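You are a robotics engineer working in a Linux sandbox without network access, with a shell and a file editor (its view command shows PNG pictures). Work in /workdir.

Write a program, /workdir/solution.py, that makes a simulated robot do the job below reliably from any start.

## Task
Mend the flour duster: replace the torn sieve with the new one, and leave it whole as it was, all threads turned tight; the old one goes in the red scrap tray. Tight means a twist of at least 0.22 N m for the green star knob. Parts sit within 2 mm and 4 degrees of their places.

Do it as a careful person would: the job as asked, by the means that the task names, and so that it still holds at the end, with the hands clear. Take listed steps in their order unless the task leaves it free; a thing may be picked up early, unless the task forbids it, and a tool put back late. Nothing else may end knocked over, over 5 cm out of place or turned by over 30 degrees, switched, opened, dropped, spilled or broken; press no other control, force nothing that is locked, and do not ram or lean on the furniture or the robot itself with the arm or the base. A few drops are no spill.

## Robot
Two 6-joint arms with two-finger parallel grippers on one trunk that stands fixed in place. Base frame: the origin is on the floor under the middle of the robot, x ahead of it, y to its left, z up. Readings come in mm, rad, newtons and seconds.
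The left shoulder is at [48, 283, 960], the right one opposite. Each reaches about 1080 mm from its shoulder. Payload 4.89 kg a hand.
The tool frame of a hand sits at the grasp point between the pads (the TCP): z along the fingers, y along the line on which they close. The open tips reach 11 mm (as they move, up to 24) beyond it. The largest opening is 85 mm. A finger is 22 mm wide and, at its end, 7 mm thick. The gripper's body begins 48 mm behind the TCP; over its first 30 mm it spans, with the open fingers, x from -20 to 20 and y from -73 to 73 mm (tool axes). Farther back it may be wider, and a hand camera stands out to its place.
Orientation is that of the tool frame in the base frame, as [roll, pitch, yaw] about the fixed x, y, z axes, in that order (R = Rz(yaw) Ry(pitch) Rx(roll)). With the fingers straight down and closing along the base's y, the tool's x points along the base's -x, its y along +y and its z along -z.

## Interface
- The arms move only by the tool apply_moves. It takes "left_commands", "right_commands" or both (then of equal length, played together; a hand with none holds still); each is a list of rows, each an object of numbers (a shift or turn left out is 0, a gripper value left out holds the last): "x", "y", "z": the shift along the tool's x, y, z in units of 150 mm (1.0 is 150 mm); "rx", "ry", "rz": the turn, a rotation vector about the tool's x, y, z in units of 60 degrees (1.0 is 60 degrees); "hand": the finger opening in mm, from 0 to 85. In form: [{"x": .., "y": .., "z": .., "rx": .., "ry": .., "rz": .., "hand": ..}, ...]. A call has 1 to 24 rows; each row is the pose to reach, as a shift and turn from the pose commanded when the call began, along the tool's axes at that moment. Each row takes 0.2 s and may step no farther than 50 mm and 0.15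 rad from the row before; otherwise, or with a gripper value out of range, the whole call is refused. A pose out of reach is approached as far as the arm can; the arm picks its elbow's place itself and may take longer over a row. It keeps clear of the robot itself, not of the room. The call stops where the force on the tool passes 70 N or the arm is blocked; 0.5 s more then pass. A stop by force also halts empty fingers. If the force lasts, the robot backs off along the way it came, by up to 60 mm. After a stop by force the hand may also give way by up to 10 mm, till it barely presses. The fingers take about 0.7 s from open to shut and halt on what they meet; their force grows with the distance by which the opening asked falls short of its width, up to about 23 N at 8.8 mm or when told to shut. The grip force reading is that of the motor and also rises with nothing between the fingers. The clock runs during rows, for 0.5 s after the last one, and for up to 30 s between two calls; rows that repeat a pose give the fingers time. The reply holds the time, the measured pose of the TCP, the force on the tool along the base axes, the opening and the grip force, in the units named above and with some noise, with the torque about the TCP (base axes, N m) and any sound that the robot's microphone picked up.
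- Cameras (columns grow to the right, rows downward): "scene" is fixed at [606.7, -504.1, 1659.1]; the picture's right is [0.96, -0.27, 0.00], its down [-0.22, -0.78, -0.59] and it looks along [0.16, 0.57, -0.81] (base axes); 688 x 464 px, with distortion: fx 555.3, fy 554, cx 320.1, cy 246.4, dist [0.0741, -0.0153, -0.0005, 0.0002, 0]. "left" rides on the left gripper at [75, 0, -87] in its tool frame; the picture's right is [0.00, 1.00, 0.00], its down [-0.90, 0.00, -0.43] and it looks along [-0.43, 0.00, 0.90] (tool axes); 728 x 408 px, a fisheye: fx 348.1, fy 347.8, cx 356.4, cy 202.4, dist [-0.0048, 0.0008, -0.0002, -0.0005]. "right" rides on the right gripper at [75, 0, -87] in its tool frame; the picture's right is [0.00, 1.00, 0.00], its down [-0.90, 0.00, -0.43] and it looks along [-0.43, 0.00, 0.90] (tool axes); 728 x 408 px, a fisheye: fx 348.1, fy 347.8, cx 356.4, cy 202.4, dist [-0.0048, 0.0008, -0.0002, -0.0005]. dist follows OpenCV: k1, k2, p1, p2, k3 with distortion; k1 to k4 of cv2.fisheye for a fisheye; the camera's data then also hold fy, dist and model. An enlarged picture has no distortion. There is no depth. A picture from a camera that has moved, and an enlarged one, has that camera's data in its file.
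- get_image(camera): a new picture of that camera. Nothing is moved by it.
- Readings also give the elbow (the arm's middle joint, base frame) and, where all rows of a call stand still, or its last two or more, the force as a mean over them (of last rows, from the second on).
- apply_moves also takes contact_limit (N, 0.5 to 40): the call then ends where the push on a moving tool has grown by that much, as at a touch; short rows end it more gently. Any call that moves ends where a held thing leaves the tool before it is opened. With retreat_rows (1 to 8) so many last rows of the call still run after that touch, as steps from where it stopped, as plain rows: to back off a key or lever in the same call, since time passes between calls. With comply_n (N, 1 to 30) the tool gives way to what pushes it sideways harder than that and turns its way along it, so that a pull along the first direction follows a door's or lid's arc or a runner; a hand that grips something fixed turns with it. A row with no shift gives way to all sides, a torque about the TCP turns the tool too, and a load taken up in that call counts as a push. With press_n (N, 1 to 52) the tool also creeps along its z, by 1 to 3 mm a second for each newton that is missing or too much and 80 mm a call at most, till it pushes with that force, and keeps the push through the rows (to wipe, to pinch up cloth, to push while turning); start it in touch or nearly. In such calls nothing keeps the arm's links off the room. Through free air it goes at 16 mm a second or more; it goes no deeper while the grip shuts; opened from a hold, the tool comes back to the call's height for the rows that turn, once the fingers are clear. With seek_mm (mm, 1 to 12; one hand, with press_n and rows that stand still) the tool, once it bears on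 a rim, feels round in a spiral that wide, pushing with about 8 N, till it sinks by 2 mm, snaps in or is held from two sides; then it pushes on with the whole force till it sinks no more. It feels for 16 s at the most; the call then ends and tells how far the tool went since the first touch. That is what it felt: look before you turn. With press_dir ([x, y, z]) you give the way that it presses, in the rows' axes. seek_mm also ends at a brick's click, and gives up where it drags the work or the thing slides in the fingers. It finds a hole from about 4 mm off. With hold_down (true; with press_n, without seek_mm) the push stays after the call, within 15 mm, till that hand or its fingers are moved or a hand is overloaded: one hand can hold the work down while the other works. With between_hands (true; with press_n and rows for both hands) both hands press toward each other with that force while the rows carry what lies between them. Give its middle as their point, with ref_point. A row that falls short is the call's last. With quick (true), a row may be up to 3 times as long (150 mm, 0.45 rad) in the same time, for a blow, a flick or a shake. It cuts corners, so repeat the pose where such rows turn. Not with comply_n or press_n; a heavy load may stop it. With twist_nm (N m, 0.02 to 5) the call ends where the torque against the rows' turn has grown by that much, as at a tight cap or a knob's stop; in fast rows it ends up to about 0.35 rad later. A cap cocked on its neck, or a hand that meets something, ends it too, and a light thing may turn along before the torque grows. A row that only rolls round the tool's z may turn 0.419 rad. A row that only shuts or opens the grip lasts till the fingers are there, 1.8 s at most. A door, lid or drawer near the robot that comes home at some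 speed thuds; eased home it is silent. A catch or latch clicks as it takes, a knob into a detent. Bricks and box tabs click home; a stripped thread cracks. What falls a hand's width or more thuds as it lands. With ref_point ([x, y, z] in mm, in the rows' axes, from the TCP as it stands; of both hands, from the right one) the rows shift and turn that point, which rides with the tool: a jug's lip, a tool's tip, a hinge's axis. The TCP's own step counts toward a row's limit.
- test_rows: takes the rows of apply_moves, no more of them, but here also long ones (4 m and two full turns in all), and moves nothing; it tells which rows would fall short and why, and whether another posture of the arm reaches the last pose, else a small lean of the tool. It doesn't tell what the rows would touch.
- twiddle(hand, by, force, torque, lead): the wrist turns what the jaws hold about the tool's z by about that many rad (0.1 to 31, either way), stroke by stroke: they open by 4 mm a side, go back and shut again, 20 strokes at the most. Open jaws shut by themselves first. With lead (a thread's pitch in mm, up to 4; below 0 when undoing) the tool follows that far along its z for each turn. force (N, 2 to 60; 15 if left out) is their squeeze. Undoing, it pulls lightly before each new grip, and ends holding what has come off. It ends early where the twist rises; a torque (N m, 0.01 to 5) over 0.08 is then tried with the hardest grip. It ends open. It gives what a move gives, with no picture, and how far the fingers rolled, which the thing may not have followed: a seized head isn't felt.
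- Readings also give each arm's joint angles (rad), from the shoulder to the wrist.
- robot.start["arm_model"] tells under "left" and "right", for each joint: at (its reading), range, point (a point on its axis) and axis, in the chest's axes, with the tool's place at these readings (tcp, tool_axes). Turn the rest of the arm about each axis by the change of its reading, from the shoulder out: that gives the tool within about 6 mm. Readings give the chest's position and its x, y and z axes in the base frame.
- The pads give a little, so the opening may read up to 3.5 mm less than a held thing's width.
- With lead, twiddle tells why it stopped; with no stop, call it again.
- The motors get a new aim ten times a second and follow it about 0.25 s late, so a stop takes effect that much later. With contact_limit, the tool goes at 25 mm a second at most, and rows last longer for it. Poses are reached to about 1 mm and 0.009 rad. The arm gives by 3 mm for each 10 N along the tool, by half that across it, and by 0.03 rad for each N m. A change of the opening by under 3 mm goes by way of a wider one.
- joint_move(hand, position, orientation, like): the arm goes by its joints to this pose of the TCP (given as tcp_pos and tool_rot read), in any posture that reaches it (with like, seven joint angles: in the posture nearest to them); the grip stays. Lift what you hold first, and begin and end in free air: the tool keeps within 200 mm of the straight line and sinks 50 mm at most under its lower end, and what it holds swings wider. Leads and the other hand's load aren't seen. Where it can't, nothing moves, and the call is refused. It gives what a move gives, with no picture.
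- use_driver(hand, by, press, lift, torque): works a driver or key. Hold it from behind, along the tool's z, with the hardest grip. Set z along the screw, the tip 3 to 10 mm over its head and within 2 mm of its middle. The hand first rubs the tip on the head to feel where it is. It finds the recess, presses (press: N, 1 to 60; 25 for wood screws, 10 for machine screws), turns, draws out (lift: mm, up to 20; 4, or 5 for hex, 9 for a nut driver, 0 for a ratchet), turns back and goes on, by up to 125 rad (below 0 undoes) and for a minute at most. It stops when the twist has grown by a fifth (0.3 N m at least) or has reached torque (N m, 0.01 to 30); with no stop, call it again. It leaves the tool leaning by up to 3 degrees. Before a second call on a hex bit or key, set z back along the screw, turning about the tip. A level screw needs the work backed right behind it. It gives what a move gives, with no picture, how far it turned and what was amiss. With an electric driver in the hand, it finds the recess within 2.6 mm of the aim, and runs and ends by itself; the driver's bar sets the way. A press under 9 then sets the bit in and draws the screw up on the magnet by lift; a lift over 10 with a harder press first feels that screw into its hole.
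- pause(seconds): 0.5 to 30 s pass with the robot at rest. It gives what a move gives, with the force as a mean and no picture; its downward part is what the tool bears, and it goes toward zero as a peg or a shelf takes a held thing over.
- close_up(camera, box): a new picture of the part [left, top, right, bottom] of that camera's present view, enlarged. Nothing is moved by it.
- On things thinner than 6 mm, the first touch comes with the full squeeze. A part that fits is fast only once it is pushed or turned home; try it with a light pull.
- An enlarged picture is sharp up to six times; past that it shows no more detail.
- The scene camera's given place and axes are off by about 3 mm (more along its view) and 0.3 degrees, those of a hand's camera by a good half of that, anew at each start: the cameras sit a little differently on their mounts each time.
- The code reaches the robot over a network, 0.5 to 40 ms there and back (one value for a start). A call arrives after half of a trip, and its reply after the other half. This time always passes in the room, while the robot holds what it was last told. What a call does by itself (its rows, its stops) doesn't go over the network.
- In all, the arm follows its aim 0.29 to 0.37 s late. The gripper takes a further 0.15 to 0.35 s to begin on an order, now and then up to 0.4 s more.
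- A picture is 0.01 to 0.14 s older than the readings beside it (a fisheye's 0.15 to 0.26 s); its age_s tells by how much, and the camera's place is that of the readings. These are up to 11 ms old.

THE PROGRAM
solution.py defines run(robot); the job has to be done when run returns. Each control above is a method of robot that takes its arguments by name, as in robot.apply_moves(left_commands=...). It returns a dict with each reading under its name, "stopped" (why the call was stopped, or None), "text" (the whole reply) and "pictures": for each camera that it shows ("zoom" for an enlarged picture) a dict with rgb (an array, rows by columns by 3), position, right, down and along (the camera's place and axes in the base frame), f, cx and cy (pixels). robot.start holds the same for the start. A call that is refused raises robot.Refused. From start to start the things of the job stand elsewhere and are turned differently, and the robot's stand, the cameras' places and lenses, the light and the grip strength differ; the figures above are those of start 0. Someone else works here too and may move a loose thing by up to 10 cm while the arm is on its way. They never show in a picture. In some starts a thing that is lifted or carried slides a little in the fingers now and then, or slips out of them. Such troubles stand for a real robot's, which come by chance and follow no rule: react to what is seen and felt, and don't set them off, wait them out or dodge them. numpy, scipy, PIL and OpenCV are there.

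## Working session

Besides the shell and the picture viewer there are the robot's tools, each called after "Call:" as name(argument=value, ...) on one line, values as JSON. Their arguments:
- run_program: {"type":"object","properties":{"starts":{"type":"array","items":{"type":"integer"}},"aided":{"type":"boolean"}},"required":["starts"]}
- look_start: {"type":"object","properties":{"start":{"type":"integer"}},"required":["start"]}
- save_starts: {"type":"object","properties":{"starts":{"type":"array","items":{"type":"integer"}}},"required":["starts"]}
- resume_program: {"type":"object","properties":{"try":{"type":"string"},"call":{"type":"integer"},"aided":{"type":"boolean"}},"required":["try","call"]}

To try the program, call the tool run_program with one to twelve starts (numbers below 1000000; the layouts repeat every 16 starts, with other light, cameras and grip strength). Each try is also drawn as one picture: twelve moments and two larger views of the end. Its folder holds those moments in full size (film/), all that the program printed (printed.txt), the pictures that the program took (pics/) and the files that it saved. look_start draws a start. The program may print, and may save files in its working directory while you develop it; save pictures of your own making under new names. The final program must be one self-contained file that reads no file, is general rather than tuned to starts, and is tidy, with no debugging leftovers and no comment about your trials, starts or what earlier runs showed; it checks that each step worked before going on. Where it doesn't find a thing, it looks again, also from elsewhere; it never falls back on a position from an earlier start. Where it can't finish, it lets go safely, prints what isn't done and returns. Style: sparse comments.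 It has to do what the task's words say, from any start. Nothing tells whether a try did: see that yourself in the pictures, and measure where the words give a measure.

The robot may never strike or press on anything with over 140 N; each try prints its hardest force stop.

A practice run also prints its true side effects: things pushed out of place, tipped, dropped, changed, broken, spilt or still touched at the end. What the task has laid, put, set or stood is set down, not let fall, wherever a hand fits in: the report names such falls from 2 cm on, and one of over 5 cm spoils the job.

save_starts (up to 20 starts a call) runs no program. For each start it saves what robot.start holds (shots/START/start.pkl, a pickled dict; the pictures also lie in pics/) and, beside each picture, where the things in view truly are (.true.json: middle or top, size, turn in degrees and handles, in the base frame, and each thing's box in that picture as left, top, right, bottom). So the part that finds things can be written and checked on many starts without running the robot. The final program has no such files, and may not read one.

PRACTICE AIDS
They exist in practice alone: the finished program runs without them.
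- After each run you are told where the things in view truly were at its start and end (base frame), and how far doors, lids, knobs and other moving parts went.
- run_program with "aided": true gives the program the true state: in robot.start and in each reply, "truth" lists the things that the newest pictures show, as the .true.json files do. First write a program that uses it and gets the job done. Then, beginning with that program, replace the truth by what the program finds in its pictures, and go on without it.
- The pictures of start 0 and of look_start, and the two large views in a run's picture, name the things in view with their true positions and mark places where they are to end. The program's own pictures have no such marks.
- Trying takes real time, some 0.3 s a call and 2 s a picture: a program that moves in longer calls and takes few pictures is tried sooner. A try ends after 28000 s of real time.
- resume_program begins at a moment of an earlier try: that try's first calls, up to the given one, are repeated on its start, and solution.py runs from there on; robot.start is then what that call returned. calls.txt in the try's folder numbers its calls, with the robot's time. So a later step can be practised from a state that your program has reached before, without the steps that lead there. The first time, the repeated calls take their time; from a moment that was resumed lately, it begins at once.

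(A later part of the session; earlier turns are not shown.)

```bash
cd /workdir && ls && ls dev runs && sed -n 1,330p dev/core.py
```

```text
dev
pics
runs
shots
solution.py
start0
dev:
build.py
core.py
dbg.py
e1.py
e2.py
geo.py
lib0.py
mont.py
vis0.py

runs:
002_start0
003_start0
004_start0
005_start0
006_start0
007_start0
008_start0
009_start0
010_start0
011_start0
012_start0
013_start0
014_start0
015_start0
016_start1
016_start11
016_start12
016_start2
016_start3
016_start5
016_start7
016_start9
017_start0
017_start1
017_start12
017_start9
018_start2
018_start3
018_start5
018_start7
"""Mends the flour duster: strips it, scraps the torn sieve and builds it up with the new one.

Lengths are in mm and angles in rad. A part's place is the middle of its underside, its "foot".
"""
from collections import namedtuple

import cv2
import numpy as np
from scipy.ndimage import gaussian_filter1d
from scipy.optimize import least_squares
from scipy.spatial.transform import Rotation

UP = np.array([0.0, 0.0, 1.0])

# seat: foot above the mat when built in; grip: TCP above the foot; width: where it is gripped;
# rings: round edges as (radius, height); marks: bands as (colour, inner, outer radius, height).
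Part = namedtuple('Part', 'name seat grip width radius rings marks')
SIEVE_RINGS = ((11, 18), (5.3, 18), (55, 12), (48.5, 12))
KNOB = Part('knob', 126, 26, 41, 21, ((7.8, 27.7),),
            (('green', 10, 17, 27), ('bare', 30, 40, 15)))
COVER = Part('cover', 100, 33, 34, 61, ((17, 26), (5.3, 26), (61, 8.2)),
             (('dark', 7, 15, 26), ('pale', 42, 58, 8), ('bare', 65, 71, 8)))
ROTOR = Part('rotor', 71, 46, 22, 47, ((11, 31), (5.3, 31)),
             (('dark', 5, 10, 31), ('bare', 24, 42, 20), ('bare', 50, 56, 20)))
TORN = Part('torn sieve', 68, 30, 22, 55, SIEVE_RINGS,
            (('slate', 49, 54, 12), ('bare', 18, 42, 3)))
NEW = Part('new sieve', 68, 30, 22, 55, SIEVE_RINGS,
           (('blue', 49, 54, 12), ('not blue', 18, 42, 3), ('blue', 6, 10, 18)))

# First and last hue, least and most saturation.
COLOURS = {'green': (45, 92, 40, 255), 'blue': (98, 125, 90, 255), 'slate': (92, 125, 20, 105),
           'pale': (0, 179, 0, 50), 'red': (-12, 6, 70, 255), 'bare': (10, 36, 62, 255)}

POST_TOP = 142
POST_RINGS = ((3.05, POST_TOP), (59.5, 106), (56.8, 106))
BODY_RADIUS = 105
MAT_THICKNESS = 10
TRAY_SIZE, TRAY_HEIGHT, TRAY_FLOOR = (186, 140), 25, 3
STROKE = 12 * np.pi / 7  # six of the knob's seven lobes
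LEAD = 1.25 / (2 * np.pi)
TIGHT = 0.36  # N m
ATTEMPTS = 7

Fit = namedtuple('Fit', 'foot axis support')


class Mishap(Exception):
    """A step went wrong; another attempt may mend it."""


def norm(vector):
    return np.linalg.norm(vector, axis=-1)


def turn(rotvec):
    return Rotation.from_rotvec(rotvec).as_matrix()


def rotvec(matrix):
    return Rotation.from_matrix(matrix).as_rotvec()


def orient(yaw=0.0, tilt=0.0):
    """Fingers down, leaning by tilt toward the direction yaw."""
    return Rotation.from_euler('ZY', [yaw, -tilt]).as_matrix() @ np.diag([-1.0, 1.0, -1.0])


def heading(vector):
    return np.arctan2(vector[1], vector[0])


def upright(axis):
    """The least rotation that brings UP onto axis."""
    return Rotation.align_vectors([axis], [UP])[0].as_matrix()


def spokes(axis, count):
    angles = np.arange(count) * 2 * np.pi / count
    return np.column_stack([np.cos(angles), np.sin(angles), 0 * angles]) @ upright(axis).T


def raised(rings, height):
    return tuple((radius, level + height) for radius, level in rings)


class View:
    """A hand camera's picture, with the pose of the hand that took it."""

    def __init__(self, picture, arm):
        self.rgb = np.asarray(picture['rgb'], np.uint8)
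        self.tone = np.sqrt(self.rgb.astype(np.float32) + 10)
        self.focal = np.array([picture['f'], picture.get('fy', picture['f'])])
        self.middle = np.array([picture['cx'], picture['cy']])
        self.dist = picture['dist'] if picture.get('model') == 'fisheye' else None
        axes = np.column_stack([picture['right'], picture['down'], picture['along']])
        self.given = np.array(picture['position'], float), turn(rotvec(axes))
        self.tcp, self.tool, self.opening = arm.pos, arm.rot, arm.opening
        self.screens = []
        self.correct(arm.camera_fix)

    def correct(self, fix):
        position, axes = self.given
        self.pos, self.rot = position + axes @ fix[:3], axes @ turn(fix[3:] / 1000)

    def project(self, points):
        local = (points - self.pos) @ self.rot
        if self.dist is None:
            return local[..., :2] / np.maximum(local[..., 2:], 1e-3) * self.focal + self.middle
        radius = np.maximum(norm(local[..., :2]), 1e-9)
        angle = np.arctan2(radius, local[..., 2])
        angle = angle * (1 + sum(k * angle ** (2 * i + 2) for i, k in enumerate(self.dist)))
        return local[..., :2] * (angle / radius)[..., None] * self.focal + self.middle

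    def ray(self, pixel):
        flat = (np.asarray(pixel) - self.middle) / self.focal
        angle = max(norm(flat), 1e-9)
        return self.rot @ np.append(flat / angle * np.sin(angle), np.cos(angle))

    def sample(self, image, points, outside=np.nan):
        pixels = self.project(points).astype(np.float32)
        return cv2.remap(image, pixels[..., 0], pixels[..., 1], cv2.INTER_LINEAR,
                         borderValue=(outside,) * 3)

    def visible(self, points):
        """Whether points are in the picture and not behind the fingers or a screening disc."""
        pixels = self.project(points)
        seen = ((pixels > 2) & (pixels < np.array(self.rgb.shape[1::-1]) - 3)).all(-1)
        eye, sight = (self.pos - self.tcp) @ self.tool, (points - self.pos) @ self.tool
        wide = (self.opening / 85) ** 3
        tip = 26 - 11 * wide
        for face, first in ((20, 28), (13, 0), (0, 0), (-13, 0)):
            share = (face - eye[0]) / np.minimum(sight[..., 0], -1e-6)
            aside = np.abs(eye[1] + share * sight[..., 1]) - self.opening / 2
            back = tip - eye[2] - share * sight[..., 2]
            outside = 13 + 0.45 * back + 3 * np.maximum(back - 46 + 22 * wide, 0)
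            finger = (back > first) & (aside > -0.5 - 3 * wide) & (aside < outside)
            seen &= ~((share < 1) & (finger | (back > tip + 46)))
        for centre, radius in self.screens:
            share = (centre[2] - self.pos[2]) / (points[..., 2] - self.pos[2])
            crossing = self.pos + share[..., None] * (points - self.pos)
            seen &= ~((share < 1) & (norm(crossing - centre) < radius))
        return seen

    def colour(self, name):
        if name.startswith('not '):
            return 1 - self.colour(name[4:])
        hue, saturation, value = np.moveaxis(cv2.cvtColor(self.rgb, cv2.COLOR_RGB2HSV).astype(int), -1, 0)
        light = np.percentile(value, 75)
        mask = (value < 0.62 * light) & (saturation * value < 42 * light)
        if name != 'dark':
            first, last, dull, vivid = COLOURS[name]
            mask = (((hue - first) % 180 <= last - first) & (saturation >= dull)
                    & (saturation <= vivid) & ~(mask & (name in ('bare', 'pale'))))
        return mask.astype(np.float32)

    def edges(self, centre, axis, radius, window):
        """Rays (camera axes) to the sharpest edge on each spoke of a ring; also the spokes seen."""
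        out = spokes(axis, 72)
        out = out[self.visible(centre + radius * out)]
        if not len(out):
            return np.zeros((0, 3)), 0
        step = norm(centre - self.pos) / self.focal[0] / 2
        count = int(window / step) + 7
        radii = radius + step * np.arange(-count, count + 1)
        tones = self.sample(self.tone, centre + out[:, None] * radii[:, None])
        slope = np.nan_to_num(norm(gaussian_filter1d(tones, 2.5, axis=1, order=1)))[:, 5:-5]
        peak = np.clip(slope.argmax(1), 1, slope.shape[1] - 2)
        before, at, after = (slope[np.arange(len(out)), peak + i] for i in (-1, 0, 1))
        good = (at > 0.04) & (at >= before) & (at >= after)
        shift = 0.5 * (before - after) / np.minimum(before - 2 * at + after, -1e-9)
        points = centre + out * (radii[peak + 5] + step * shift)[:, None]
        return (points[good] - self.pos) @ self.rot, len(out)

    def misses(self, rays, centre, axis, radius):
        rays = rays @ self.rot.T
        points = self.pos + rays * ((centre - self.pos) @ axis / (rays @ axis))[:, None]
        return norm(points - centre) - radius

    def search(self, rings, foot, axis, span, depth):
        """The foot near the given one at which the rings show the most contrast."""
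        sight = foot + axis * rings[0][1] - self.pos
        steps = np.arange(-span, span + 0.1, 1.0)
        shifts = np.stack(np.meshgrid(steps, steps, [0.0]), -1).reshape(-1, 3) @ upright(axis).T
        feet = np.concatenate([foot + shifts + sight / abs(sight @ axis) * far
                               for far in np.arange(-depth, depth + 0.1, 3.0)])
        tone = cv2.GaussianBlur(self.tone, (0, 0), 0.4 * self.focal[0] / norm(sight))
        score = np.zeros(len(feet))
        for radius, height in rings:
            out = spokes(axis, 36)
            out = out[self.visible(foot + axis * height + radius * out)]
            if len(out):
                inner, outer = (self.sample(tone, feet[:, None] + axis * height + out * (radius + gap))
                                for gap in (-0.9, 0.9))
                score += np.minimum(np.nan_to_num(norm(outer - inner)), 2.0).sum(1)
        return feet[score.argmax()]

    def fit(self, rings, foot, axis=UP, span=6, depth=0, lean=False):
        """Fits rings on a common axis: sideways, in height if depth is given, in tilt if lean."""
        foot = self.search(rings, foot, axis, span, depth)
        free = 5 if lean else 3 if depth else 2
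        for window in (4.0, 2.5, 1.5, 0.9) if lean else (1.5, 0.9):
            edges = [self.edges(foot + axis * height, axis, radius, window)[0]
                     for radius, height in rings]
            frame = upright(axis)

            def pose(change):
                change = np.pad(change, (0, 5 - free))
                tilted = turn(frame[:, :2] @ change[3:] / 50) @ axis
                return foot + frame @ change[:3] + (axis - tilted) * rings[0][1], tilted

            def misses(change):
                place, tilted = pose(change)
                return np.concatenate([0.05 * change] + [
                    self.misses(rays, place + tilted * height, tilted, radius)
                    for rays, (radius, height) in zip(edges, rings)])

            foot, axis = pose(least_squares(misses, np.zeros(free), loss='cauchy',
                                            f_scale=window / 5).x)
        hits = spokes_seen = 0
        for radius, height in rings:
            rays, count = self.edges(foot + axis * height, axis, radius, 1.3)
            hits += np.sum(np.abs(self.misses(rays, foot + axis * height, axis, radius)) < 0.5)
            spokes_seen += count
        return Fit(foot, axis, hits / max(spokes_seen, 24 * len(rings)))

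    def rotor_angle(self, foot):
        """The direction of one of the rotor's three dark arms."""
        out = spokes(UP, 360)
        points = foot + 20.5 * UP + out[:, None] * np.arange(18.0, 44.0, 2.0)[:, None]
        aside = np.cross(UP, out)[:, None]
        on, left, right = (self.sample(self.tone, points + gap * aside)[..., 0]
                           for gap in (0.0, 6.0, -6.0))
        darker = np.clip(np.nan_to_num(left + right - 2 * on), 0, 4) * self.visible(points)
        folded = np.sqrt(darker.mean(1)).reshape(3, -1).sum(0)
        return np.radians(gaussian_filter1d(folded, 3, mode='wrap').argmax())

    def knob_pixel(self):
        """The middle of the largest green patch, and how far off a knob of that size would be."""
        mask = cv2.morphologyEx(self.colour('green').astype(np.uint8), cv2.MORPH_OPEN, np.ones((3, 3)))
        outlines = cv2.findContours(mask, cv2.RETR_EXTERNAL, cv2.CHAIN_APPROX_NONE)[0]
        if not outlines:
            raise Mishap('no green knob in view')
        pixel, radius = cv2.minEnclosingCircle(max(outlines, key=cv2.contourArea))
        return pixel, KNOB.radius * self.focal[0] / radius


def outline_of(mask):
    """The corners (column, row) of the least rectangle round the mask's largest patch."""
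    mask = cv2.morphologyEx(mask.astype(np.uint8), cv2.MORPH_OPEN, np.ones((3, 3)))
    outlines = cv2.findContours(mask, cv2.RETR_EXTERNAL, cv2.CHAIN_APPROX_NONE)[0]
    if not outlines:
        raise Mishap('the picture does not show the work')
    largest = max(outlines, key=lambda points: cv2.contourArea(cv2.convexHull(points)))
    return cv2.boxPoints(cv2.minAreaRect(largest))


class Table:
    """A survey picture, laid out as a plan of the table round the duster."""
    CELL = 2.0

    def __init__(self, view, base):
        self.view, self.base = view, base
        view.screens = [(base + height * UP, radius) for height, radius in
                        ((45, 62), (65, 62), (85, 62), (108, 64), (130, 20), (152, 24))]
        xs, ys = np.arange(-340, 300, self.CELL), np.arange(-580, 480, self.CELL)
        self.grid = base + np.stack(np.meshgrid(xs, ys, [0.0], indexing='ij'), -1)[:, :, 0]
        self.seen = {}
        hue = cv2.cvtColor(view.sample(view.rgb, self.grid, 0), cv2.COLOR_RGB2HSV)[..., 0].astype(int)
        bare = self.plan('bare') > 0.5
        yellow = np.percentile(hue[bare & (norm(self.grid - base) < 190)], 60)
        corners = outline_of(bare & (np.abs(hue - yellow) <= 3))
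        dbg('mat', yellow, (corners[:, ::-1] * self.CELL + self.grid[0, 0, :2]).round().tolist())
        self.mat = cv2.fillConvexPoly(np.zeros(bare.shape, np.uint8), corners.astype(np.int32), 1) > 0

    def visible(self, height):
        if height not in self.seen:
            self.seen[height] = self.view.visible(self.grid + height * UP).astype(np.float32)
        return self.seen[height]

    def plan(self, colour, height=0):
        return self.view.sample(self.view.colour(colour), self.grid + height * UP, 0.0) * self.visible(height)

    def depth_in(self, region):
        padded = np.pad(region.astype(np.uint8), 1)
        return cv2.distanceTransform(padded, cv2.DIST_L2, 5)[1:-1, 1:-1] * self.CELL

    def share(self, colour, inner, outer, height):
        """For each cell, the share of the visible band round it that has this colour."""
        steps = np.arange(-(outer // self.CELL), outer // self.CELL + 1) * self.CELL
        radius = np.hypot(*np.meshgrid(steps, steps))
        band = ((radius >= inner) & (radius <= outer)).astype(np.float32)
        return (cv2.filter2D(self.plan(colour, height), -1, band)
                / np.maximum(cv2.filter2D(self.visible(height), -1, band), 0.7 * band.sum()))

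    def find(self, part):
        score = np.prod([self.share(*mark) for mark in part.marks], axis=0)
        score *= cv2.dilate(self.mat.astype(np.uint8), np.ones((111, 111)))
        cell = np.unravel_index(score.argmax(), score.shape)
        dbg('find', part.name, self.grid[cell], score[cell])
        if score[cell] < 0.3:
            return None
        foot, sight = self.grid[cell], self.grid[cell] - self.view.pos
        return foot if self.mat[cell] else foot - MAT_THICKNESS * sight / sight[2]

    def tray(self):
        """The middle of the tray's floor and the direction of its long side."""
        red = (self.plan('red') > 0.5) & (self.plan('red', TRAY_HEIGHT) > 0.5)
        corners = outline_of(red)[:, ::-1] * self.CELL + self.grid[0, 0, :2]
        sides = np.array(sorted(np.diff(corners[:3], axis=0), key=norm, reverse=True))
        dbg('tray', corners.mean(0), norm(sides))
        if np.abs(norm(sides) - TRAY_SIZE).max() > 12:
            raise Mishap('the tray is not wholly in view')
        return (np.append(corners.mean(0), self.base[2] + TRAY_FLOOR),
                np.append(sides[0] / norm(sides[0]), 0.0))

    def free_spot(self, part, wish, arms):
        """The place on the mat nearest to wish with room for the part and the hand."""
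        clear = cv2.medianBlur((self.plan('bare') > 0.5).astype(np.uint8), 3)
        allowed = ((self.depth_in(clear) > max(part.radius + 14, 45))
                   & (self.depth_in(self.mat) > max(part.radius, 30))
                   & (norm(self.grid - self.base) > max(BODY_RADIUS + part.radius + 12, 160)))
        for arm in arms:
            allowed &= arm.reaches(self.grid + 110 * UP, 0.0)
        if not allowed.any():
            raise Mishap(f'no free place for the {part.name}')
        spots = self.grid[allowed]
        return spots[norm(spots - wish).argmin()]


class Arm:
```

```bash
cd /workdir && sed -n 330,660p dev/core.py
```

```text
class Arm:
    """One arm with its camera. It keeps the commanded pose (aim), to which rows are relative."""

    def __init__(self, robot, name):
        self.robot, self.name = robot, name
        self.side = 1 if name == 'left' else -1
        self.read(robot.start)
        self.aim = self.pos, self.rot
        self.shoulder = np.array(robot.start['chest position']) + [60, 420 * self.side, 0]
        self.camera_fix = np.zeros(6)
        self.first_view = View(robot.start['pictures'][name], self)
        self.held = None

    def read(self, reply):
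        self.pos = np.array(reply[f'{self.name}_tcp_pos'], float)
        self.rot = Rotation.from_euler('xyz', reply[f'{self.name}_tool_rot']).as_matrix()
        self.force = np.array(reply.get(f'{self.name}_mean force') or reply[f'{self.name}_wrist_force'])
        self.torque = np.array(reply[f'{self.name}_wrist_torque'])
        self.opening = reply[f'{self.name}_opening']
        self.wrist = reply[f'{self.name}_joint angles'][-1]

    def reaches(self, points, tilt):
        """Whether the TCP gets to points with the fingers leaning outward by tilt."""
        offset = points - self.shoulder
        rise = offset[..., 2] + 242 * np.cos(tilt) - 100 * np.sin(tilt)
        out = np.sqrt(np.maximum(817 ** 2 - rise ** 2, 0)) + 100 * np.cos(tilt) + 242 * np.sin(tilt)
        return norm(offset[..., :2]) < np.hypot(out, 133) - 14

    def play(self, poses, hand=None, **options):
        """Runs through the poses; returns why it stopped short, or None."""
        for first in range(0, len(poses), 24):
            (origin, axes), rows = self.aim, []
            for pos, rot in poses[first:first + 24]:
                values = np.append(axes.T @ (pos - origin) / 150, rotvec(axes.T @ rot) / (np.pi / 3))
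                rows.append(dict(zip(('x', 'y', 'z', 'rx', 'ry', 'rz'), values.round(7).tolist())))
                if hand is not None:
                    rows[-1]['hand'] = hand
            reply = self.robot.apply_moves(**{f'{self.name}_commands': rows}, **options)
            self.read(reply)
            self.aim = pos, rot
            stop = reply['stopped'] or ('out of reach' if 'out of reach' in reply['text'] else None)
            if stop and 'contact_limit' in options:
                self.aim = np.append(pos[:2], self.pos[2]), rot
            elif stop or 'press_n' in options:
                self.aim = self.pos, self.rot
            if stop:
                return stop
        return None

    def line(self, pos, rot, step, step_angle=0.14, ease=True):
        origin, axes = self.aim
        swing = rotvec(axes.T @ rot)
        count = int(max(1, np.ceil(norm(pos - origin) / step), np.ceil(norm(swing) / step_angle)))
        shares = np.arange(1, count + 1) / count
        if ease and count > 1:
            shares = np.append(shares - 0.5 / count, 1.0)
        return [(origin + share * (pos - origin), axes @ turn(share * swing)) for share in shares]

    def move(self, pos, rot=None, hand=None):
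        rot = self.aim[1] if rot is None else rot
        stop = self.play(self.line(np.asarray(pos, float), rot, 30 if self.held else 45), hand)
        if stop:
            raise Mishap(f'the {self.name} arm stopped: {stop}')

    def servo(self, pos, rot=None, tolerance=0.4):
        """Moves, then works off the error that the joints' friction leaves."""
        rot = self.aim[1] if rot is None else rot
        if norm(pos - self.aim[0]) > 1e-6 or norm(rotvec(rot @ self.aim[1].T)) > 1e-6:
            self.move(pos, rot)
        for _ in range(4):
            error, swing = pos - self.pos, rotvec(rot @ self.rot.T)
            if norm(error * [1, 1, 0.5]) < tolerance and norm(swing) < tolerance / 70:
                break
            self.aim = pos - 0.8 * error, turn(-0.8 * swing) @ rot
            self.move(pos, rot)

    def feel(self, height, limit=4, step=3):
        """Goes straight down or up to this height; returns whether it met something first."""
        pos, rot = self.aim
        stop = self.play(self.line(np.append(pos[:2], height), rot, step, ease=False), contact_limit=limit)
        if stop and 'force' not in stop:
            raise Mishap(f'the {self.name} arm stopped: {stop}')
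        return bool(stop)

    def roll(self, angle, height=None, step=0.41, **options):
        """Turns about the tool's z, clockwise from above; returns why it stopped short, or None."""
        pos, rot = self.aim
        shift = 0.0 if height is None else pos[2] - height
        count = int(max(1, np.ceil(abs(angle) / step)))
        return self.play([(pos + rot[:, 2] * shift * share, rot @ turn(UP * angle * share))
                          for share in np.arange(1, count + 1) / count], **options)

    def fingers(self, opening):
        self.play([self.aim], hand=opening)

    def rest(self):
        self.read(self.robot.pause(seconds=0.5))

    def view(self):
        self.rest()
        return View(self.robot.get_image(camera=self.name)['pictures'][self.name], self)

    def close_up(self, point, radius):
        self.rest()
        first = self.first_view
        pixel = first.project(first.tcp + first.tool @ self.rot.T @ (point - self.pos))
        eye = self.pos + self.rot @ first.tool.T @ (first.pos - first.tcp)
        half = radius / norm(point - eye) * first.focal[0]
        size = first.rgb.shape[1::-1]
        low, high = np.clip([pixel - half, pixel + half], 0, size).astype(int)
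        if min(high - low) < 16:
            raise Mishap('the place to look at is out of view')
        reply = self.robot.close_up(camera=self.name, box=[*low.tolist(), *high.tolist()])
        return View(reply['pictures']['zoom'], self)

    def rise(self, height):
        if self.aim[0][2] < height - 1:
            self.move(np.append(self.aim[0][:2], height))


class Held:
    """A part in the fingers, with its foot and axis in the tool frame."""

    def __init__(self, part, arm, fit):
        self.part, self.arm = part, arm
        self.foot, self.axis = arm.rot.T @ (fit.foot - arm.pos), arm.rot.T @ fit.axis

    def place(self):
        return self.arm.pos + self.arm.rot @ self.foot

    def pose(self, foot, yaw):
        """The tool pose that stands the part upright at foot."""
        rot = orient(yaw)
        rot = upright(rot @ self.axis).T @ rot
        return foot - rot @ self.foot, rot


class Job:
    def __init__(self, robot):
        self.left, self.right = Arm(robot, 'left'), Arm(robot, 'right')
        self.active = self.right
        self.base = None  # the post's axis, at the level of the mat
        self.table = None
        self.outlook = 0
        self.rotor_angle = None

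    # Looking

    def use(self, arm):
        """Makes way for this arm by drawing the other one back."""
        if arm is not self.active:
            self.clear(self.active)
            self.active.move(self.active.shoulder + [370, 0, 170], orient())
            self.active = arm
        return arm

    def clear(self, arm):
        if self.base is not None:
            arm.rise(self.base[2] + POST_TOP + 50)
        if abs(arm.wrist) > 2.4:
            arm.roll(arm.wrist)

    def wide_view(self, across):
        arm = self.use(self.left)
        self.clear(arm)
        forward, aside = ((0, 0), (40, -170), (40, 150), (-80, 0))[self.outlook % 4]
        arm.move(arm.shoulder * [1, 0, 1] + [600 + forward, max(across + aside, 0), 170],
                 orient(0, 0.2), hand=85)
        return arm.view()

    def survey(self):
        self.table = Table(self.wide_view(self.base[1] - 20), self.base)
        return self.table

    def find_duster(self):
        """Finds the knob from two places, then the duster's axis and the camera's own error."""
        arm, first = self.left, self.wide_view(170)
        pixel, distance = first.knob_pixel()
        rough = first.pos + first.ray(pixel) * distance
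        if not 200 < distance < 700:
            raise Mishap('no green knob in view')
        aside = -110 if rough[1] > arm.pos[1] else 110
        arm.move([min(rough[0] - 90, 740), arm.pos[1] - aside, arm.pos[2]], orient(0, 0.15))
        second = arm.view()
        rays = np.column_stack([first.ray(pixel), -second.ray(second.knob_pixel()[0])])
        lengths = np.linalg.lstsq(rays, second.pos - first.pos, rcond=None)[0]
        if norm(rays @ lengths + first.pos - second.pos) > 8 or abs(lengths[0] / distance - 1) > 0.25:
            raise Mishap('the two views of the knob disagree')
        self.calibrate(first.pos + rays[:, 0] * lengths[0] - (KNOB.seat + 22) * UP)
        return True

    def calibrate(self, base):
        arm, views = self.left, []
        rings = raised(KNOB.rings, KNOB.seat) + raised(COVER.rings[2:], COVER.seat)
        dbg('rough', base)
        for yaw, tilt, distance in ((0, 0, 110), (2.0, -0.3, 110), (0.9, 0.35, 80),
                                    (-0.9, -0.2, 80), (-2.1, -0.1, 110), (0, 0, 80)):
            rot = orient(yaw, tilt)
            pos = base + 120 * UP - rot @ [15, 0, distance + 10]
            if not arm.reaches(pos, tilt * np.cos(yaw - heading(pos - arm.shoulder))):
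                continue
            arm.move(pos, rot)
            view = arm.close_up(base + 115 * UP, 80)
            fit = view.fit(rings, base, span=12, depth=12)
            dbg('cal', fit)
            if fit.support < 0.5:
                raise Mishap('the duster is not where its knob seemed to be')
            views.append((view, [view.edges(fit.foot + height * UP, UP, radius, 0.9)[0]
                                 for radius, height in rings]))
            base = fit.foot

        def misses(guess):
            parts = [guess[3:] / [4, 4, 4, 8, 8, 8]]
            for view, edges in views:
                view.correct(guess[3:])
                parts += [view.misses(rays, guess[:3] + height * UP, UP, radius)
                          for rays, (radius, height) in zip(edges, rings)]
            return np.concatenate(parts)

        result = least_squares(misses, np.append(base, np.zeros(6)), loss='soft_l1', f_scale=0.2)
        dbg('calibrated', result.x, np.median(np.abs(result.fun)))
        if len(views) < 4 or np.median(np.abs(result.fun)) > 0.5:
            raise Mishap('the views of the duster disagree')
        self.base, arm.camera_fix = result.x[:3], result.x[3:]

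    def sight_duster(self, view, top, span=6):
        """Where the view shows the duster's axis, with this part uppermost; None if it doesn't."""
        rings = POST_RINGS
        if top is KNOB:
            rings = raised(COVER.rings[2:], COVER.seat)
        elif top is COVER:
            rings = POST_RINGS[:1] + raised(COVER.rings[::2], COVER.seat)
        fit = view.fit(rings, self.base, span=span)
        dbg('sight', top and top.name, fit.foot - self.base, fit.support)
        return fit.foot if fit.support > 0.55 else None

    def relocate(self, top):
        """Finds the duster again after it has been shifted."""
        arm = self.left
        arm.move(self.base + [-70, 0, 330], orient(0, 0.15))
        view = arm.close_up(self.base + 110 * UP, 190)
        if arm.held:
            view.screens = [(arm.held.place() + 10 * UP, arm.held.part.radius + 3)]
        rings = raised(COVER.rings[2:], COVER.seat) if top in (KNOB, COVER) else POST_RINGS[1:]
        fits = [view.fit(rings, self.base + [x, y, 0], span=30)
                for x in range(-90, 91, 60) for y in range(-90, 91, 60)]
        best = max(fits, key=lambda fit: fit.support)
        dbg('relocate', best)
        if best.support < 0.5:
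            raise Mishap('the duster is not to be seen')
        self.base = best.foot

    def inspect(self, top):
        """Looks into the duster from above; returns the view and whether top is on its seat."""
        arm = self.use(self.left)
        self.clear(arm)
        for _ in range(2):
            arm.move(self.base + (POST_TOP + 58) * UP, orient(), hand=70)
            view = arm.close_up(self.base + 100 * UP, 76)
            base = self.sight_duster(view, top)
            if base is not None:
                self.base = base
                break
            self.relocate(top)
        else:
            raise Mishap('the duster is not to be seen')
        if top is None:
            return view, True
        seat = self.base + top.seat * UP
        rings = top.rings if top is KNOB else top.rings[:1] + top.rings[3:]
        fit = view.fit(rings, seat, span=3)
        dbg('inspect', top.name, fit.foot - seat, fit.support)
        return view, fit.support > 0.4 and norm(fit.foot - seat) < 1.3

    def gauge(self, arm):
        """Measures the held part anew; returns how far it has slid in the fingers."""
        held = arm.held
        part, foot, axis = held.part, held.place(), arm.rot @ held.axis
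        if abs(arm.opening - part.width) > 4:
            raise Mishap(f'the {part.name} has slipped out of the fingers')
        view = arm.close_up(foot + part.rings[0][1] * axis, max(part.radius, 35) + 8)
        foot, axis = held.place(), arm.rot @ held.axis
        fit = view.fit(part.rings, foot, axis, span=4)
        slid = norm(fit.foot - foot) if fit.support > 0.5 else np.inf
        dbg('gauge', part.name, arm.rot.T @ (fit.foot - foot), fit.support)
        if slid > 0.8:
            fit = view.fit(part.rings, foot, axis, span=12, depth=9, lean=part.radius > 50)
            dbg('gauge again', arm.rot.T @ (fit.foot - foot), arm.rot.T @ fit.axis - held.axis, fit.support)
        if fit.support > 0.5:
            arm.held = Held(part, arm, fit)
        return slid

    # Handling

    def grip_pose(self, part, foot, yaw, tilt):
        rot = orient(yaw, tilt)
        return foot + (part.grip - 18 + 8 * np.sin(tilt)) * UP - 18 * rot[:, 2], rot

    def grasp(self, arm, part, foot, yaw, tilt):
        """From above the part: comes down on it, shuts and measures how it lies in the fingers."""
        pos, rot = self.grip_pose(part, foot, yaw, tilt)
        arm.servo(pos + 22 * UP, rot, tolerance=1.0)
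        if arm.feel(pos[2], step=4):
            raise Mishap(f'the fingers met something above the {part.name}')
        arm.servo(pos, tolerance=0.6)
        arm.fingers(0)
        dbg('grasp', part.name, arm.opening, arm.force)
        if abs(arm.opening - part.width) > 3:
            raise Mishap(f'the fingers missed the {part.name}')
        view = arm.close_up(foot + part.rings[0][1] * UP, max(part.radius, 35) + 8)
        on_post = norm(foot[:2] - self.base[:2]) < 5
        fit = view.fit(part.rings[:1] + part.rings[3:] if on_post else part.rings, foot, span=5)
        dbg('in hand', fit.foot - foot, fit.support)
        if fit.support < 0.4:
            raise Mishap(f'the {part.name} does not lie well in the fingers')
        arm.held = Held(part, arm, Fit(foot, UP, 1.0) if on_post else fit)

    def pick_up(self, arm, part, foot, tilt):
        """Picks a part up from the table; returns the view from above it and its exact place."""
        self.use(arm)
        yaw = heading(foot - arm.shoulder) if tilt else 0.0
        if norm(foot - self.base) < 150:
            yaw = np.clip(heading(self.base - foot), -2.3, 2.3)
        pos, rot = self.grip_pose(part, foot, yaw, tilt)
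        arm.move(self.gate(arm, pos, self.base[2] + POST_TOP + 70), rot, hand=part.width + 22)
        arm.move(pos + 62 * UP)
        view = arm.close_up(foot + 15 * UP, part.radius + 28)
        fit = view.fit(part.rings, foot, span=14)
        dbg('hover', part.name, fit.foot, fit.foot - foot, fit.support)
        if fit.support < 0.55:
            raise Mishap(f'the {part.name} is not where it was')
```

```bash
cd /workdir && sed -n 660,970p dev/core.py; cat dev/dbg.py dev/build.py
```

```text
            raise Mishap(f'the {part.name} is not where it was')
        self.grasp(arm, part, fit.foot, yaw, tilt)
        return view, fit.foot

    def gate(self, arm, pos, height):
        """A point at this height, clear of the duster, from which pos is reached in a line."""
        away = (pos - self.base) * [1, 1, 0]
        gate = np.append((self.base + away * min(1, 185 / norm(away)))[:2], height)
        while not arm.reaches(gate, 0.0) and not arm.reaches(gate, self.lean_of(arm, gate)):
            gate[:2] += 5 * (arm.shoulder - gate)[:2] / norm((arm.shoulder - gate)[:2])
        return gate

    def lean_of(self, arm, pos):
        outward = (pos - arm.shoulder)[:2]
        return np.arcsin(arm.aim[1][:2, 2] @ outward / norm(outward))

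    def lift_clear(self, arm):
        """Raises the held part above the post, gently while it is on it."""
        height = self.base[2] + POST_TOP + 8 + arm.pos[2] - arm.held.place()[2]
        if norm((arm.held.place() - self.base)[:2]) < 15:
            for _ in range(3):
                if not arm.feel(height, limit=12, step=5):
                    return height
                dbg('lift stop', arm.pos, arm.force)
                arm.servo(arm.aim[0] + (self.base - arm.held.place()) * [1, 1, 0])
            raise Mishap(f'the {arm.held.part.name} does not come off the post')
        arm.rise(arm.pos[2] + 30)
        arm.move(self.gate(arm, arm.aim[0], height))
        return height

    def set_down(self, arm, spot):
        """Carries the held part to spot and lets go once it rests there."""
        part = arm.held.part
        height = self.lift_clear(arm)
        leaning = arm.held.axis[2] > -0.999
        yaw = heading(spot - arm.shoulder) if leaning else heading(-arm.aim[1][:, 0])
        pos, rot = arm.held.pose(spot, yaw)
        arm.move(self.gate(arm, pos, height), rot)
        arm.move(pos + 45 * UP)
        self.gauge(arm)
        pos, rot = arm.held.pose(spot, yaw)
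        arm.servo(pos + 32 * UP, rot, tolerance=1.5)
        touched = arm.feel(pos[2] + 8, step=5) or arm.feel(pos[2] - 14, step=2)
        gap = arm.held.place()[2] - spot[2]
        dbg('set down', part.name, spot, touched, gap, arm.force)
        if not touched or gap > 9:
            raise Mishap(f'the {part.name} found no level place to rest')
        self.release(arm)

    def release(self, arm):
        opening, arm.held = arm.held.part.width + 18, None
        arm.fingers(opening)
        arm.rise(arm.aim[0][2] + 45)

    def parking(self, part, arms=None):
        wish = {KNOB: [-130, 150, 0], COVER: [70, 200, 0], ROTOR: [-70, 230, 0]}.get(part, [-130, -130, 0])
        return self.table.free_spot(part, self.base + wish, arms or [self.left])

    def slide_on(self, arm, yaw, depth):
        """Lowers the held part over the post till its foot is depth above the mat."""
        part = arm.held.part
        pos, rot = arm.held.pose(self.base + (POST_TOP + 3 - (14 if part is ROTOR else 0)) * UP, yaw)
        arm.servo(pos, rot, tolerance=0.3)
        goal = arm.held.pose(self.base + depth * UP, yaw)[0]
        dbg('start', arm.held.place() - self.base)
        for attempt in range(5):
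            touched = arm.feel(goal[2] - 4, limit=5, step=2.5)
            gap = arm.pos[2] - goal[2]
            dbg('slide', part.name, attempt, touched, arm.held.place() - self.base, gap, arm.force)
            if not touched:
                raise Mishap(f'the {part.name} has not met its seat')
            if gap < 2.5:
                return
            arm.servo(np.append(goal[:2], arm.pos[2] + 2), rot, tolerance=0.25)
            dbg('centred', arm.held.place() - self.base, arm.force)
            if attempt >= 2:
                arm.feel(arm.pos[2] - 4, limit=2, step=1)
                arm.play([arm.aim] * 3, press_n=8, seek_mm=3, press_dir=(arm.aim[1].T @ -UP).tolist())
                dbg('sought', arm.held.place() - self.base, arm.force)
                arm.aim = np.append(goal[:2], arm.pos[2]), rot
                if arm.pos[2] - goal[2] < 2.5:
                    return
        raise Mishap(f'the {part.name} does not go onto the post')

    def bring_over(self, part, under):
        """Fetches a part from the table and holds it over the post; returns the hand's yaw."""
        arm = self.left
        foot = self.survey().find(part)
        if foot is None:
            raise Mishap(f'the {part.name} is not to be seen')
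        _, tilt = self.choose([arm], lambda _: [foot + 95 * UP], 0.55)
        view, foot = self.pick_up(arm, part, foot, tilt)
        yaw = 0.0
        if part is ROTOR:
            third = 2 * np.pi / 3
            yaw = heading(-arm.rot[:, 0]) + self.rotor_angle - view.rotor_angle(foot)
            yaw = (yaw + third / 2) % third - third / 2
            dbg('rotor yaw', yaw)
        if tilt > 0.25:
            self.set_down(arm, self.parking(part))
            return None
        self.lift_clear(arm)
        over = (POST_TOP + 8) * UP
        aside = np.array([0, 112 * np.sign(foot[1] - self.base[1] + 0.5), 0])
        arm.move(*arm.held.pose(self.base + over + aside, yaw))
        view = arm.close_up(self.base + 115 * UP, 72)
        view.screens = [(arm.held.place() + 10 * UP, part.radius + 4)]
        base = self.sight_duster(view, under)
        if base is None:
            raise Mishap('the duster is not where it was')
        if norm(base - self.base) > 1.5:
            self.base = base
        arm.move(*arm.held.pose(self.base + over, yaw))
        if self.gauge(arm) > 1.0:
            raise Mishap(f'the {part.name} has slid in the fingers')
        return yaw

    def choose(self, arms, points, limit):
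        """The arm that reaches all its points with the least lean, and that lean."""
        for tilt in np.arange(0, limit + 0.01, 0.05):
            for arm in arms:
                if arm.reaches(np.array(points(arm)), tilt).all():
                    return arm, tilt
        raise Mishap('no arm reaches that far')

    def recover(self):
        """Sets down what is still held, opens the fingers and lifts the hand."""
        arm = self.active
        self.outlook += 1
        arm.rest()
        if arm.held and abs(arm.opening - arm.held.part.width) < 5:
            try:
                self.set_down(arm, self.parking(arm.held.part, [arm]))
            except Mishap as mishap:
                print(f'Trouble: {mishap}')
        if arm.held and abs(arm.opening - arm.held.part.width) < 5:
            arm.feel(self.base[2] + 10, step=5)
        arm.held = None
        arm.fingers(min(max(arm.opening + 16, 40), 85))
        self.clear(arm)

    # The knob's thread

    def regrip_knob(self, wrist):
        """Opens, rolls the wrist to about this angle by whole lobes and shuts on the knob again."""
        arm, lobe = self.left, 2 * np.pi / 7
        grip = self.base + (KNOB.seat + KNOB.grip + 4) * UP
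        if arm.opening < 52:
            arm.fingers(56)
        arm.roll(lobe * np.round((arm.wrist - wrist) / lobe), grip[2])
        arm.servo(grip, orient(heading(-arm.aim[1][:, 0])), tolerance=1.0)
        arm.fingers(0)
        if abs(arm.opening - KNOB.width) > 3:
            raise Mishap('the fingers missed the knob')

    def unscrew(self):
        arm = self.left
        self.survey()
        spot = self.parking(KNOB)
        view, _ = self.inspect(KNOB)
        green = view.sample(view.colour('green'), self.base + 156 * UP + 14 * spokes(UP, 24)[None], 0.0)
        if green.mean() < 0.5:
            return True
        arm.move(arm.aim[0], hand=56)
        arm.servo(self.base + (KNOB.seat + KNOB.grip + 26) * UP, tolerance=1.0)
        if arm.feel(self.base[2] + KNOB.seat + KNOB.grip + 4, step=5):
            raise Mishap('the fingers met something above the knob')
        for _ in range(14):
            self.regrip_knob(-STROKE / 2)
            stop = arm.roll(-STROKE, arm.aim[0][2] + STROKE * LEAD)
            if stop:
                raise Mishap(f'the knob does not turn: {stop}')
            height = arm.pos[2]
            pos, rot = arm.aim
            arm.play([(pos + 3.5 * UP, rot)] * 4)
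            dbg('pull', arm.pos[2] - height, arm.force, arm.opening, arm.pos - self.base)
            if arm.pos[2] - height > 1.8 and arm.force[2] > -1.5 and not arm.feel(height + 16, limit=4, step=2):
                arm.roll(arm.wrist)
                foot = self.base + (KNOB.seat + 8 + arm.pos[2] - height) * UP
                arm.held = Held(KNOB, arm, Fit(foot, UP, 1.0))
                self.set_down(arm, spot)
                return True
        raise Mishap('the knob does not come off its thread')

    def screw_on(self):
        arm = self.left
        if self.bring_over(KNOB, COVER) is None:
            return False
        self.slide_on(arm, 0.0, KNOB.seat + 8)
        arm.roll(arm.wrist + STROKE / 2, press_n=4)
        arm.held = None
        for stroke in range(14):
            self.regrip_knob(STROKE / 2)
            if stroke == 0:
                stop = arm.roll(STROKE, press_n=4, twist_nm=0.13)
            else:
                stop = arm.roll(STROKE, arm.aim[0][2] - STROKE * LEAD, twist_nm=0.13)
            dbg('stroke', stroke, stop, arm.wrist, arm.torque, arm.force, arm.pos - self.base)
            if stop:
                break
        else:
            raise Mishap('the knob does not take on its thread')
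        self.regrip_knob(0.0)
        for _ in range(10):
            arm.roll(0.07)
            dbg('tighten', arm.wrist, arm.torque, arm.opening)
            if abs(arm.torque[2]) > TIGHT:
                break
        arm.fingers(56)
        return self.inspect(KNOB)[1]

    # The other parts

    def take_off(self, part):
        self.survey()
        spot = self.parking(part)
        view, seated = self.inspect(part)
        if not seated:
            if self.survey().find(part) is None:
                raise Mishap(f'the {part.name} is not to be seen')
            return True
        seat = self.base + part.seat * UP
        if part is ROTOR:
            self.rotor_angle = view.rotor_angle(seat)
            dbg('rotor angle', np.degrees(self.rotor_angle))
        self.left.fingers(part.width + 20)
        self.grasp(self.left, part, seat, 0.0, 0.0)
        self.set_down(self.left, spot)
        return True

    def scrap(self):
        table = self.survey()
        floor, along = table.tray()
        foot = table.find(TORN)
        if foot is not None and np.all(np.abs([(foot - floor) @ along, np.cross(along, foot - floor)[2]]) < [40, 18]):
            return True
        on_post = foot is None
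        if on_post:
            if not self.inspect(TORN)[1]:
                raise Mishap('the torn sieve is not to be seen')
            foot = self.base + TORN.seat * UP
        source = foot + (125 if on_post else 95) * UP

        def goal(arm):
            return floor + along * np.clip((arm.shoulder - floor) @ along, -18, 18)

        arms = [self.left, self.right]
        try:
            arm, tilt = self.choose(arms, lambda arm: [source, goal(arm) + 80 * UP], 0.45)
            spot = goal(arm)
        except Mishap:
            finisher, _ = self.choose(arms, lambda arm: [goal(arm) + 80 * UP], 0.45)
            arm, tilt = self.choose(arms, lambda _: [source], 0.45)
            spot = self.parking(TORN, [arm, finisher])
        dbg('scrap', arm.name, tilt, spot)
        if on_post:
            yaw = heading(foot - arm.shoulder) if tilt else 0.0
            pos, rot = self.grip_pose(TORN, foot, yaw, tilt)
            self.use(arm).move(pos + 100 * UP, rot, hand=TORN.width + 20)
            self.grasp(arm, TORN, foot, yaw, tilt)
        else:
            self.pick_up(arm, TORN, foot, tilt)
        self.set_down(arm, spot)
        return False

    def put_on(self, part, under):
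        arm = self.left
        yaw = self.bring_over(part, under)
        if yaw is None:
            return False
        self.slide_on(arm, yaw, part.seat)
        self.release(arm)
        return self.inspect(part)[1]

    def persist(self, step, *arguments):
        """Repeats a step till it reports that its goal is reached."""
        for _ in range(ATTEMPTS):
            try:
                if step(*arguments):
                    self.outlook = 0
                    return True
            except Mishap as mishap:
                print(f'Trouble: {mishap}')
                self.recover()
        return False


def run(robot):
    job = Job(robot)
    steps = [('find the duster', job.find_duster),
             ('unscrew the knob', job.unscrew),
             ('take the cover off', job.take_off, COVER),
             ('take the rotor out', job.take_off, ROTOR),
             ('put the torn sieve in the tray', job.scrap),
             ('put the new sieve in', job.put_on, NEW, None),
             ('put the rotor back', job.put_on, ROTOR, NEW),
             ('put the cover back', job.put_on, COVER, ROTOR),
             ('screw the knob on tight', job.screw_on)]
    while steps and job.persist(*steps[0][1:]):
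        dbg('DONE', steps[0][0])
        steps.pop(0)
    job.wide_view(170)
    print('Not done: ' + '; '.join(step[0] for step in steps) if steps else 'The duster is mended.')


# ---- development wrapper ----
import pickle, time, traceback
np.set_printoptions(precision=2, suppress=True, linewidth=200)
_S = dict(n=0, t=0.0, log=None, rec=[], fits=[], truth={})
def _fmt(a):
    if isinstance(a, (float, np.floating)): return '%.3f' % a
    if isinstance(a, Fit): return 'Fit(%s %s %.2f)' % (a.foot, a.axis, a.support)
    return str(a)
def dbg(*a):
    if _S['log']: print('[%d %.0f]' % (_S['n'], _S['t']), *map(_fmt, a), file=_S['log'], flush=True)
_print = print
def print(*a, **k):
    if 'file' not in k: dbg('PRINT', *a)
    _print(*a, **k)
class _Proxy:
    def __init__(s, robot): s._r = robot; s.start = robot.start; s.Refused = robot.Refused
    def __getattr__(s, name):
        f = getattr(s._r, name)
        def call(**k):
            r = f(**k); _S['n'] += 1; _S['t'] = r.get('t', _S['t'])
            slim = {a: b for a, b in r.items() if a != 'pictures'}
            slim['pictures'] = {c: {a: b for a, b in p.items() if a != 'rgb'} for c, p in (r.get('pictures') or {}).items()}
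            _S['rec'].append((_S['n'], name, k, slim))
            if name not in ('get_image', 'close_up'):
                extra = [l for l in r['text'].split('\n') if not l.startswith(('t:', 'left_', 'right_', 'chest', 'left joints', 'right joints'))]
                extra = [l for l in extra if 'force on the tool changed' not in l]
                if extra: dbg('   >>', name, extra)
            for t in r.get('truth') or []:
                old = _S['truth'].get(t['name']); new = {a: b for a, b in t.items() if a in ('centre', 'top', 'yaw', 'tilt', 'foot_top_z')}
                if old != new and 'tray' not in t['name']: dbg('      truth', t['name'], *new.values())
                _S['truth'][t['name']] = new
            return r
        return call
_vi = View.__init__
def _init(self, picture, arm):
    _vi(self, picture, arm); self.n = _S['n']
    _S['fits'].append(('view', _S['n'], arm.name, arm.pos, arm.rot, arm.opening, arm.camera_fix))
View.__init__ = _init
_vf = View.fit
def _fit(self, *a, **k):
    r = _vf(self, *a, **k); _S['fits'].append(('fit', self.n, a, k, tuple(r), list(self.screens))); return r
View.fit = _fit
_run = run
def run(robot):
    _S['log'] = open('log.txt', 'w'); t0 = time.time()
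    try: (globals().get('experiment') or _run)(_Proxy(robot))
    except Exception:
        dbg(traceback.format_exc()); _print(traceback.format_exc()[-600:])
    dbg('real time', time.time() - t0)
    pickle.dump(dict(rec=_S['rec'], fits=_S['fits']), open('rec.pkl', 'wb'))
import sys,re
core=open('/workdir/dev/core.py').read()
if sys.argv[1]=='dev':
    out=core+open('/workdir/dev/dbg.py').read()+''.join(open(f).read() for f in sys.argv[2:])
else:
    out=re.sub(r'^ *dbg\(.*\n','',core,flags=re.M)
compile(out,'solution.py','exec'); open('/workdir/solution.py','w').write(out)
```

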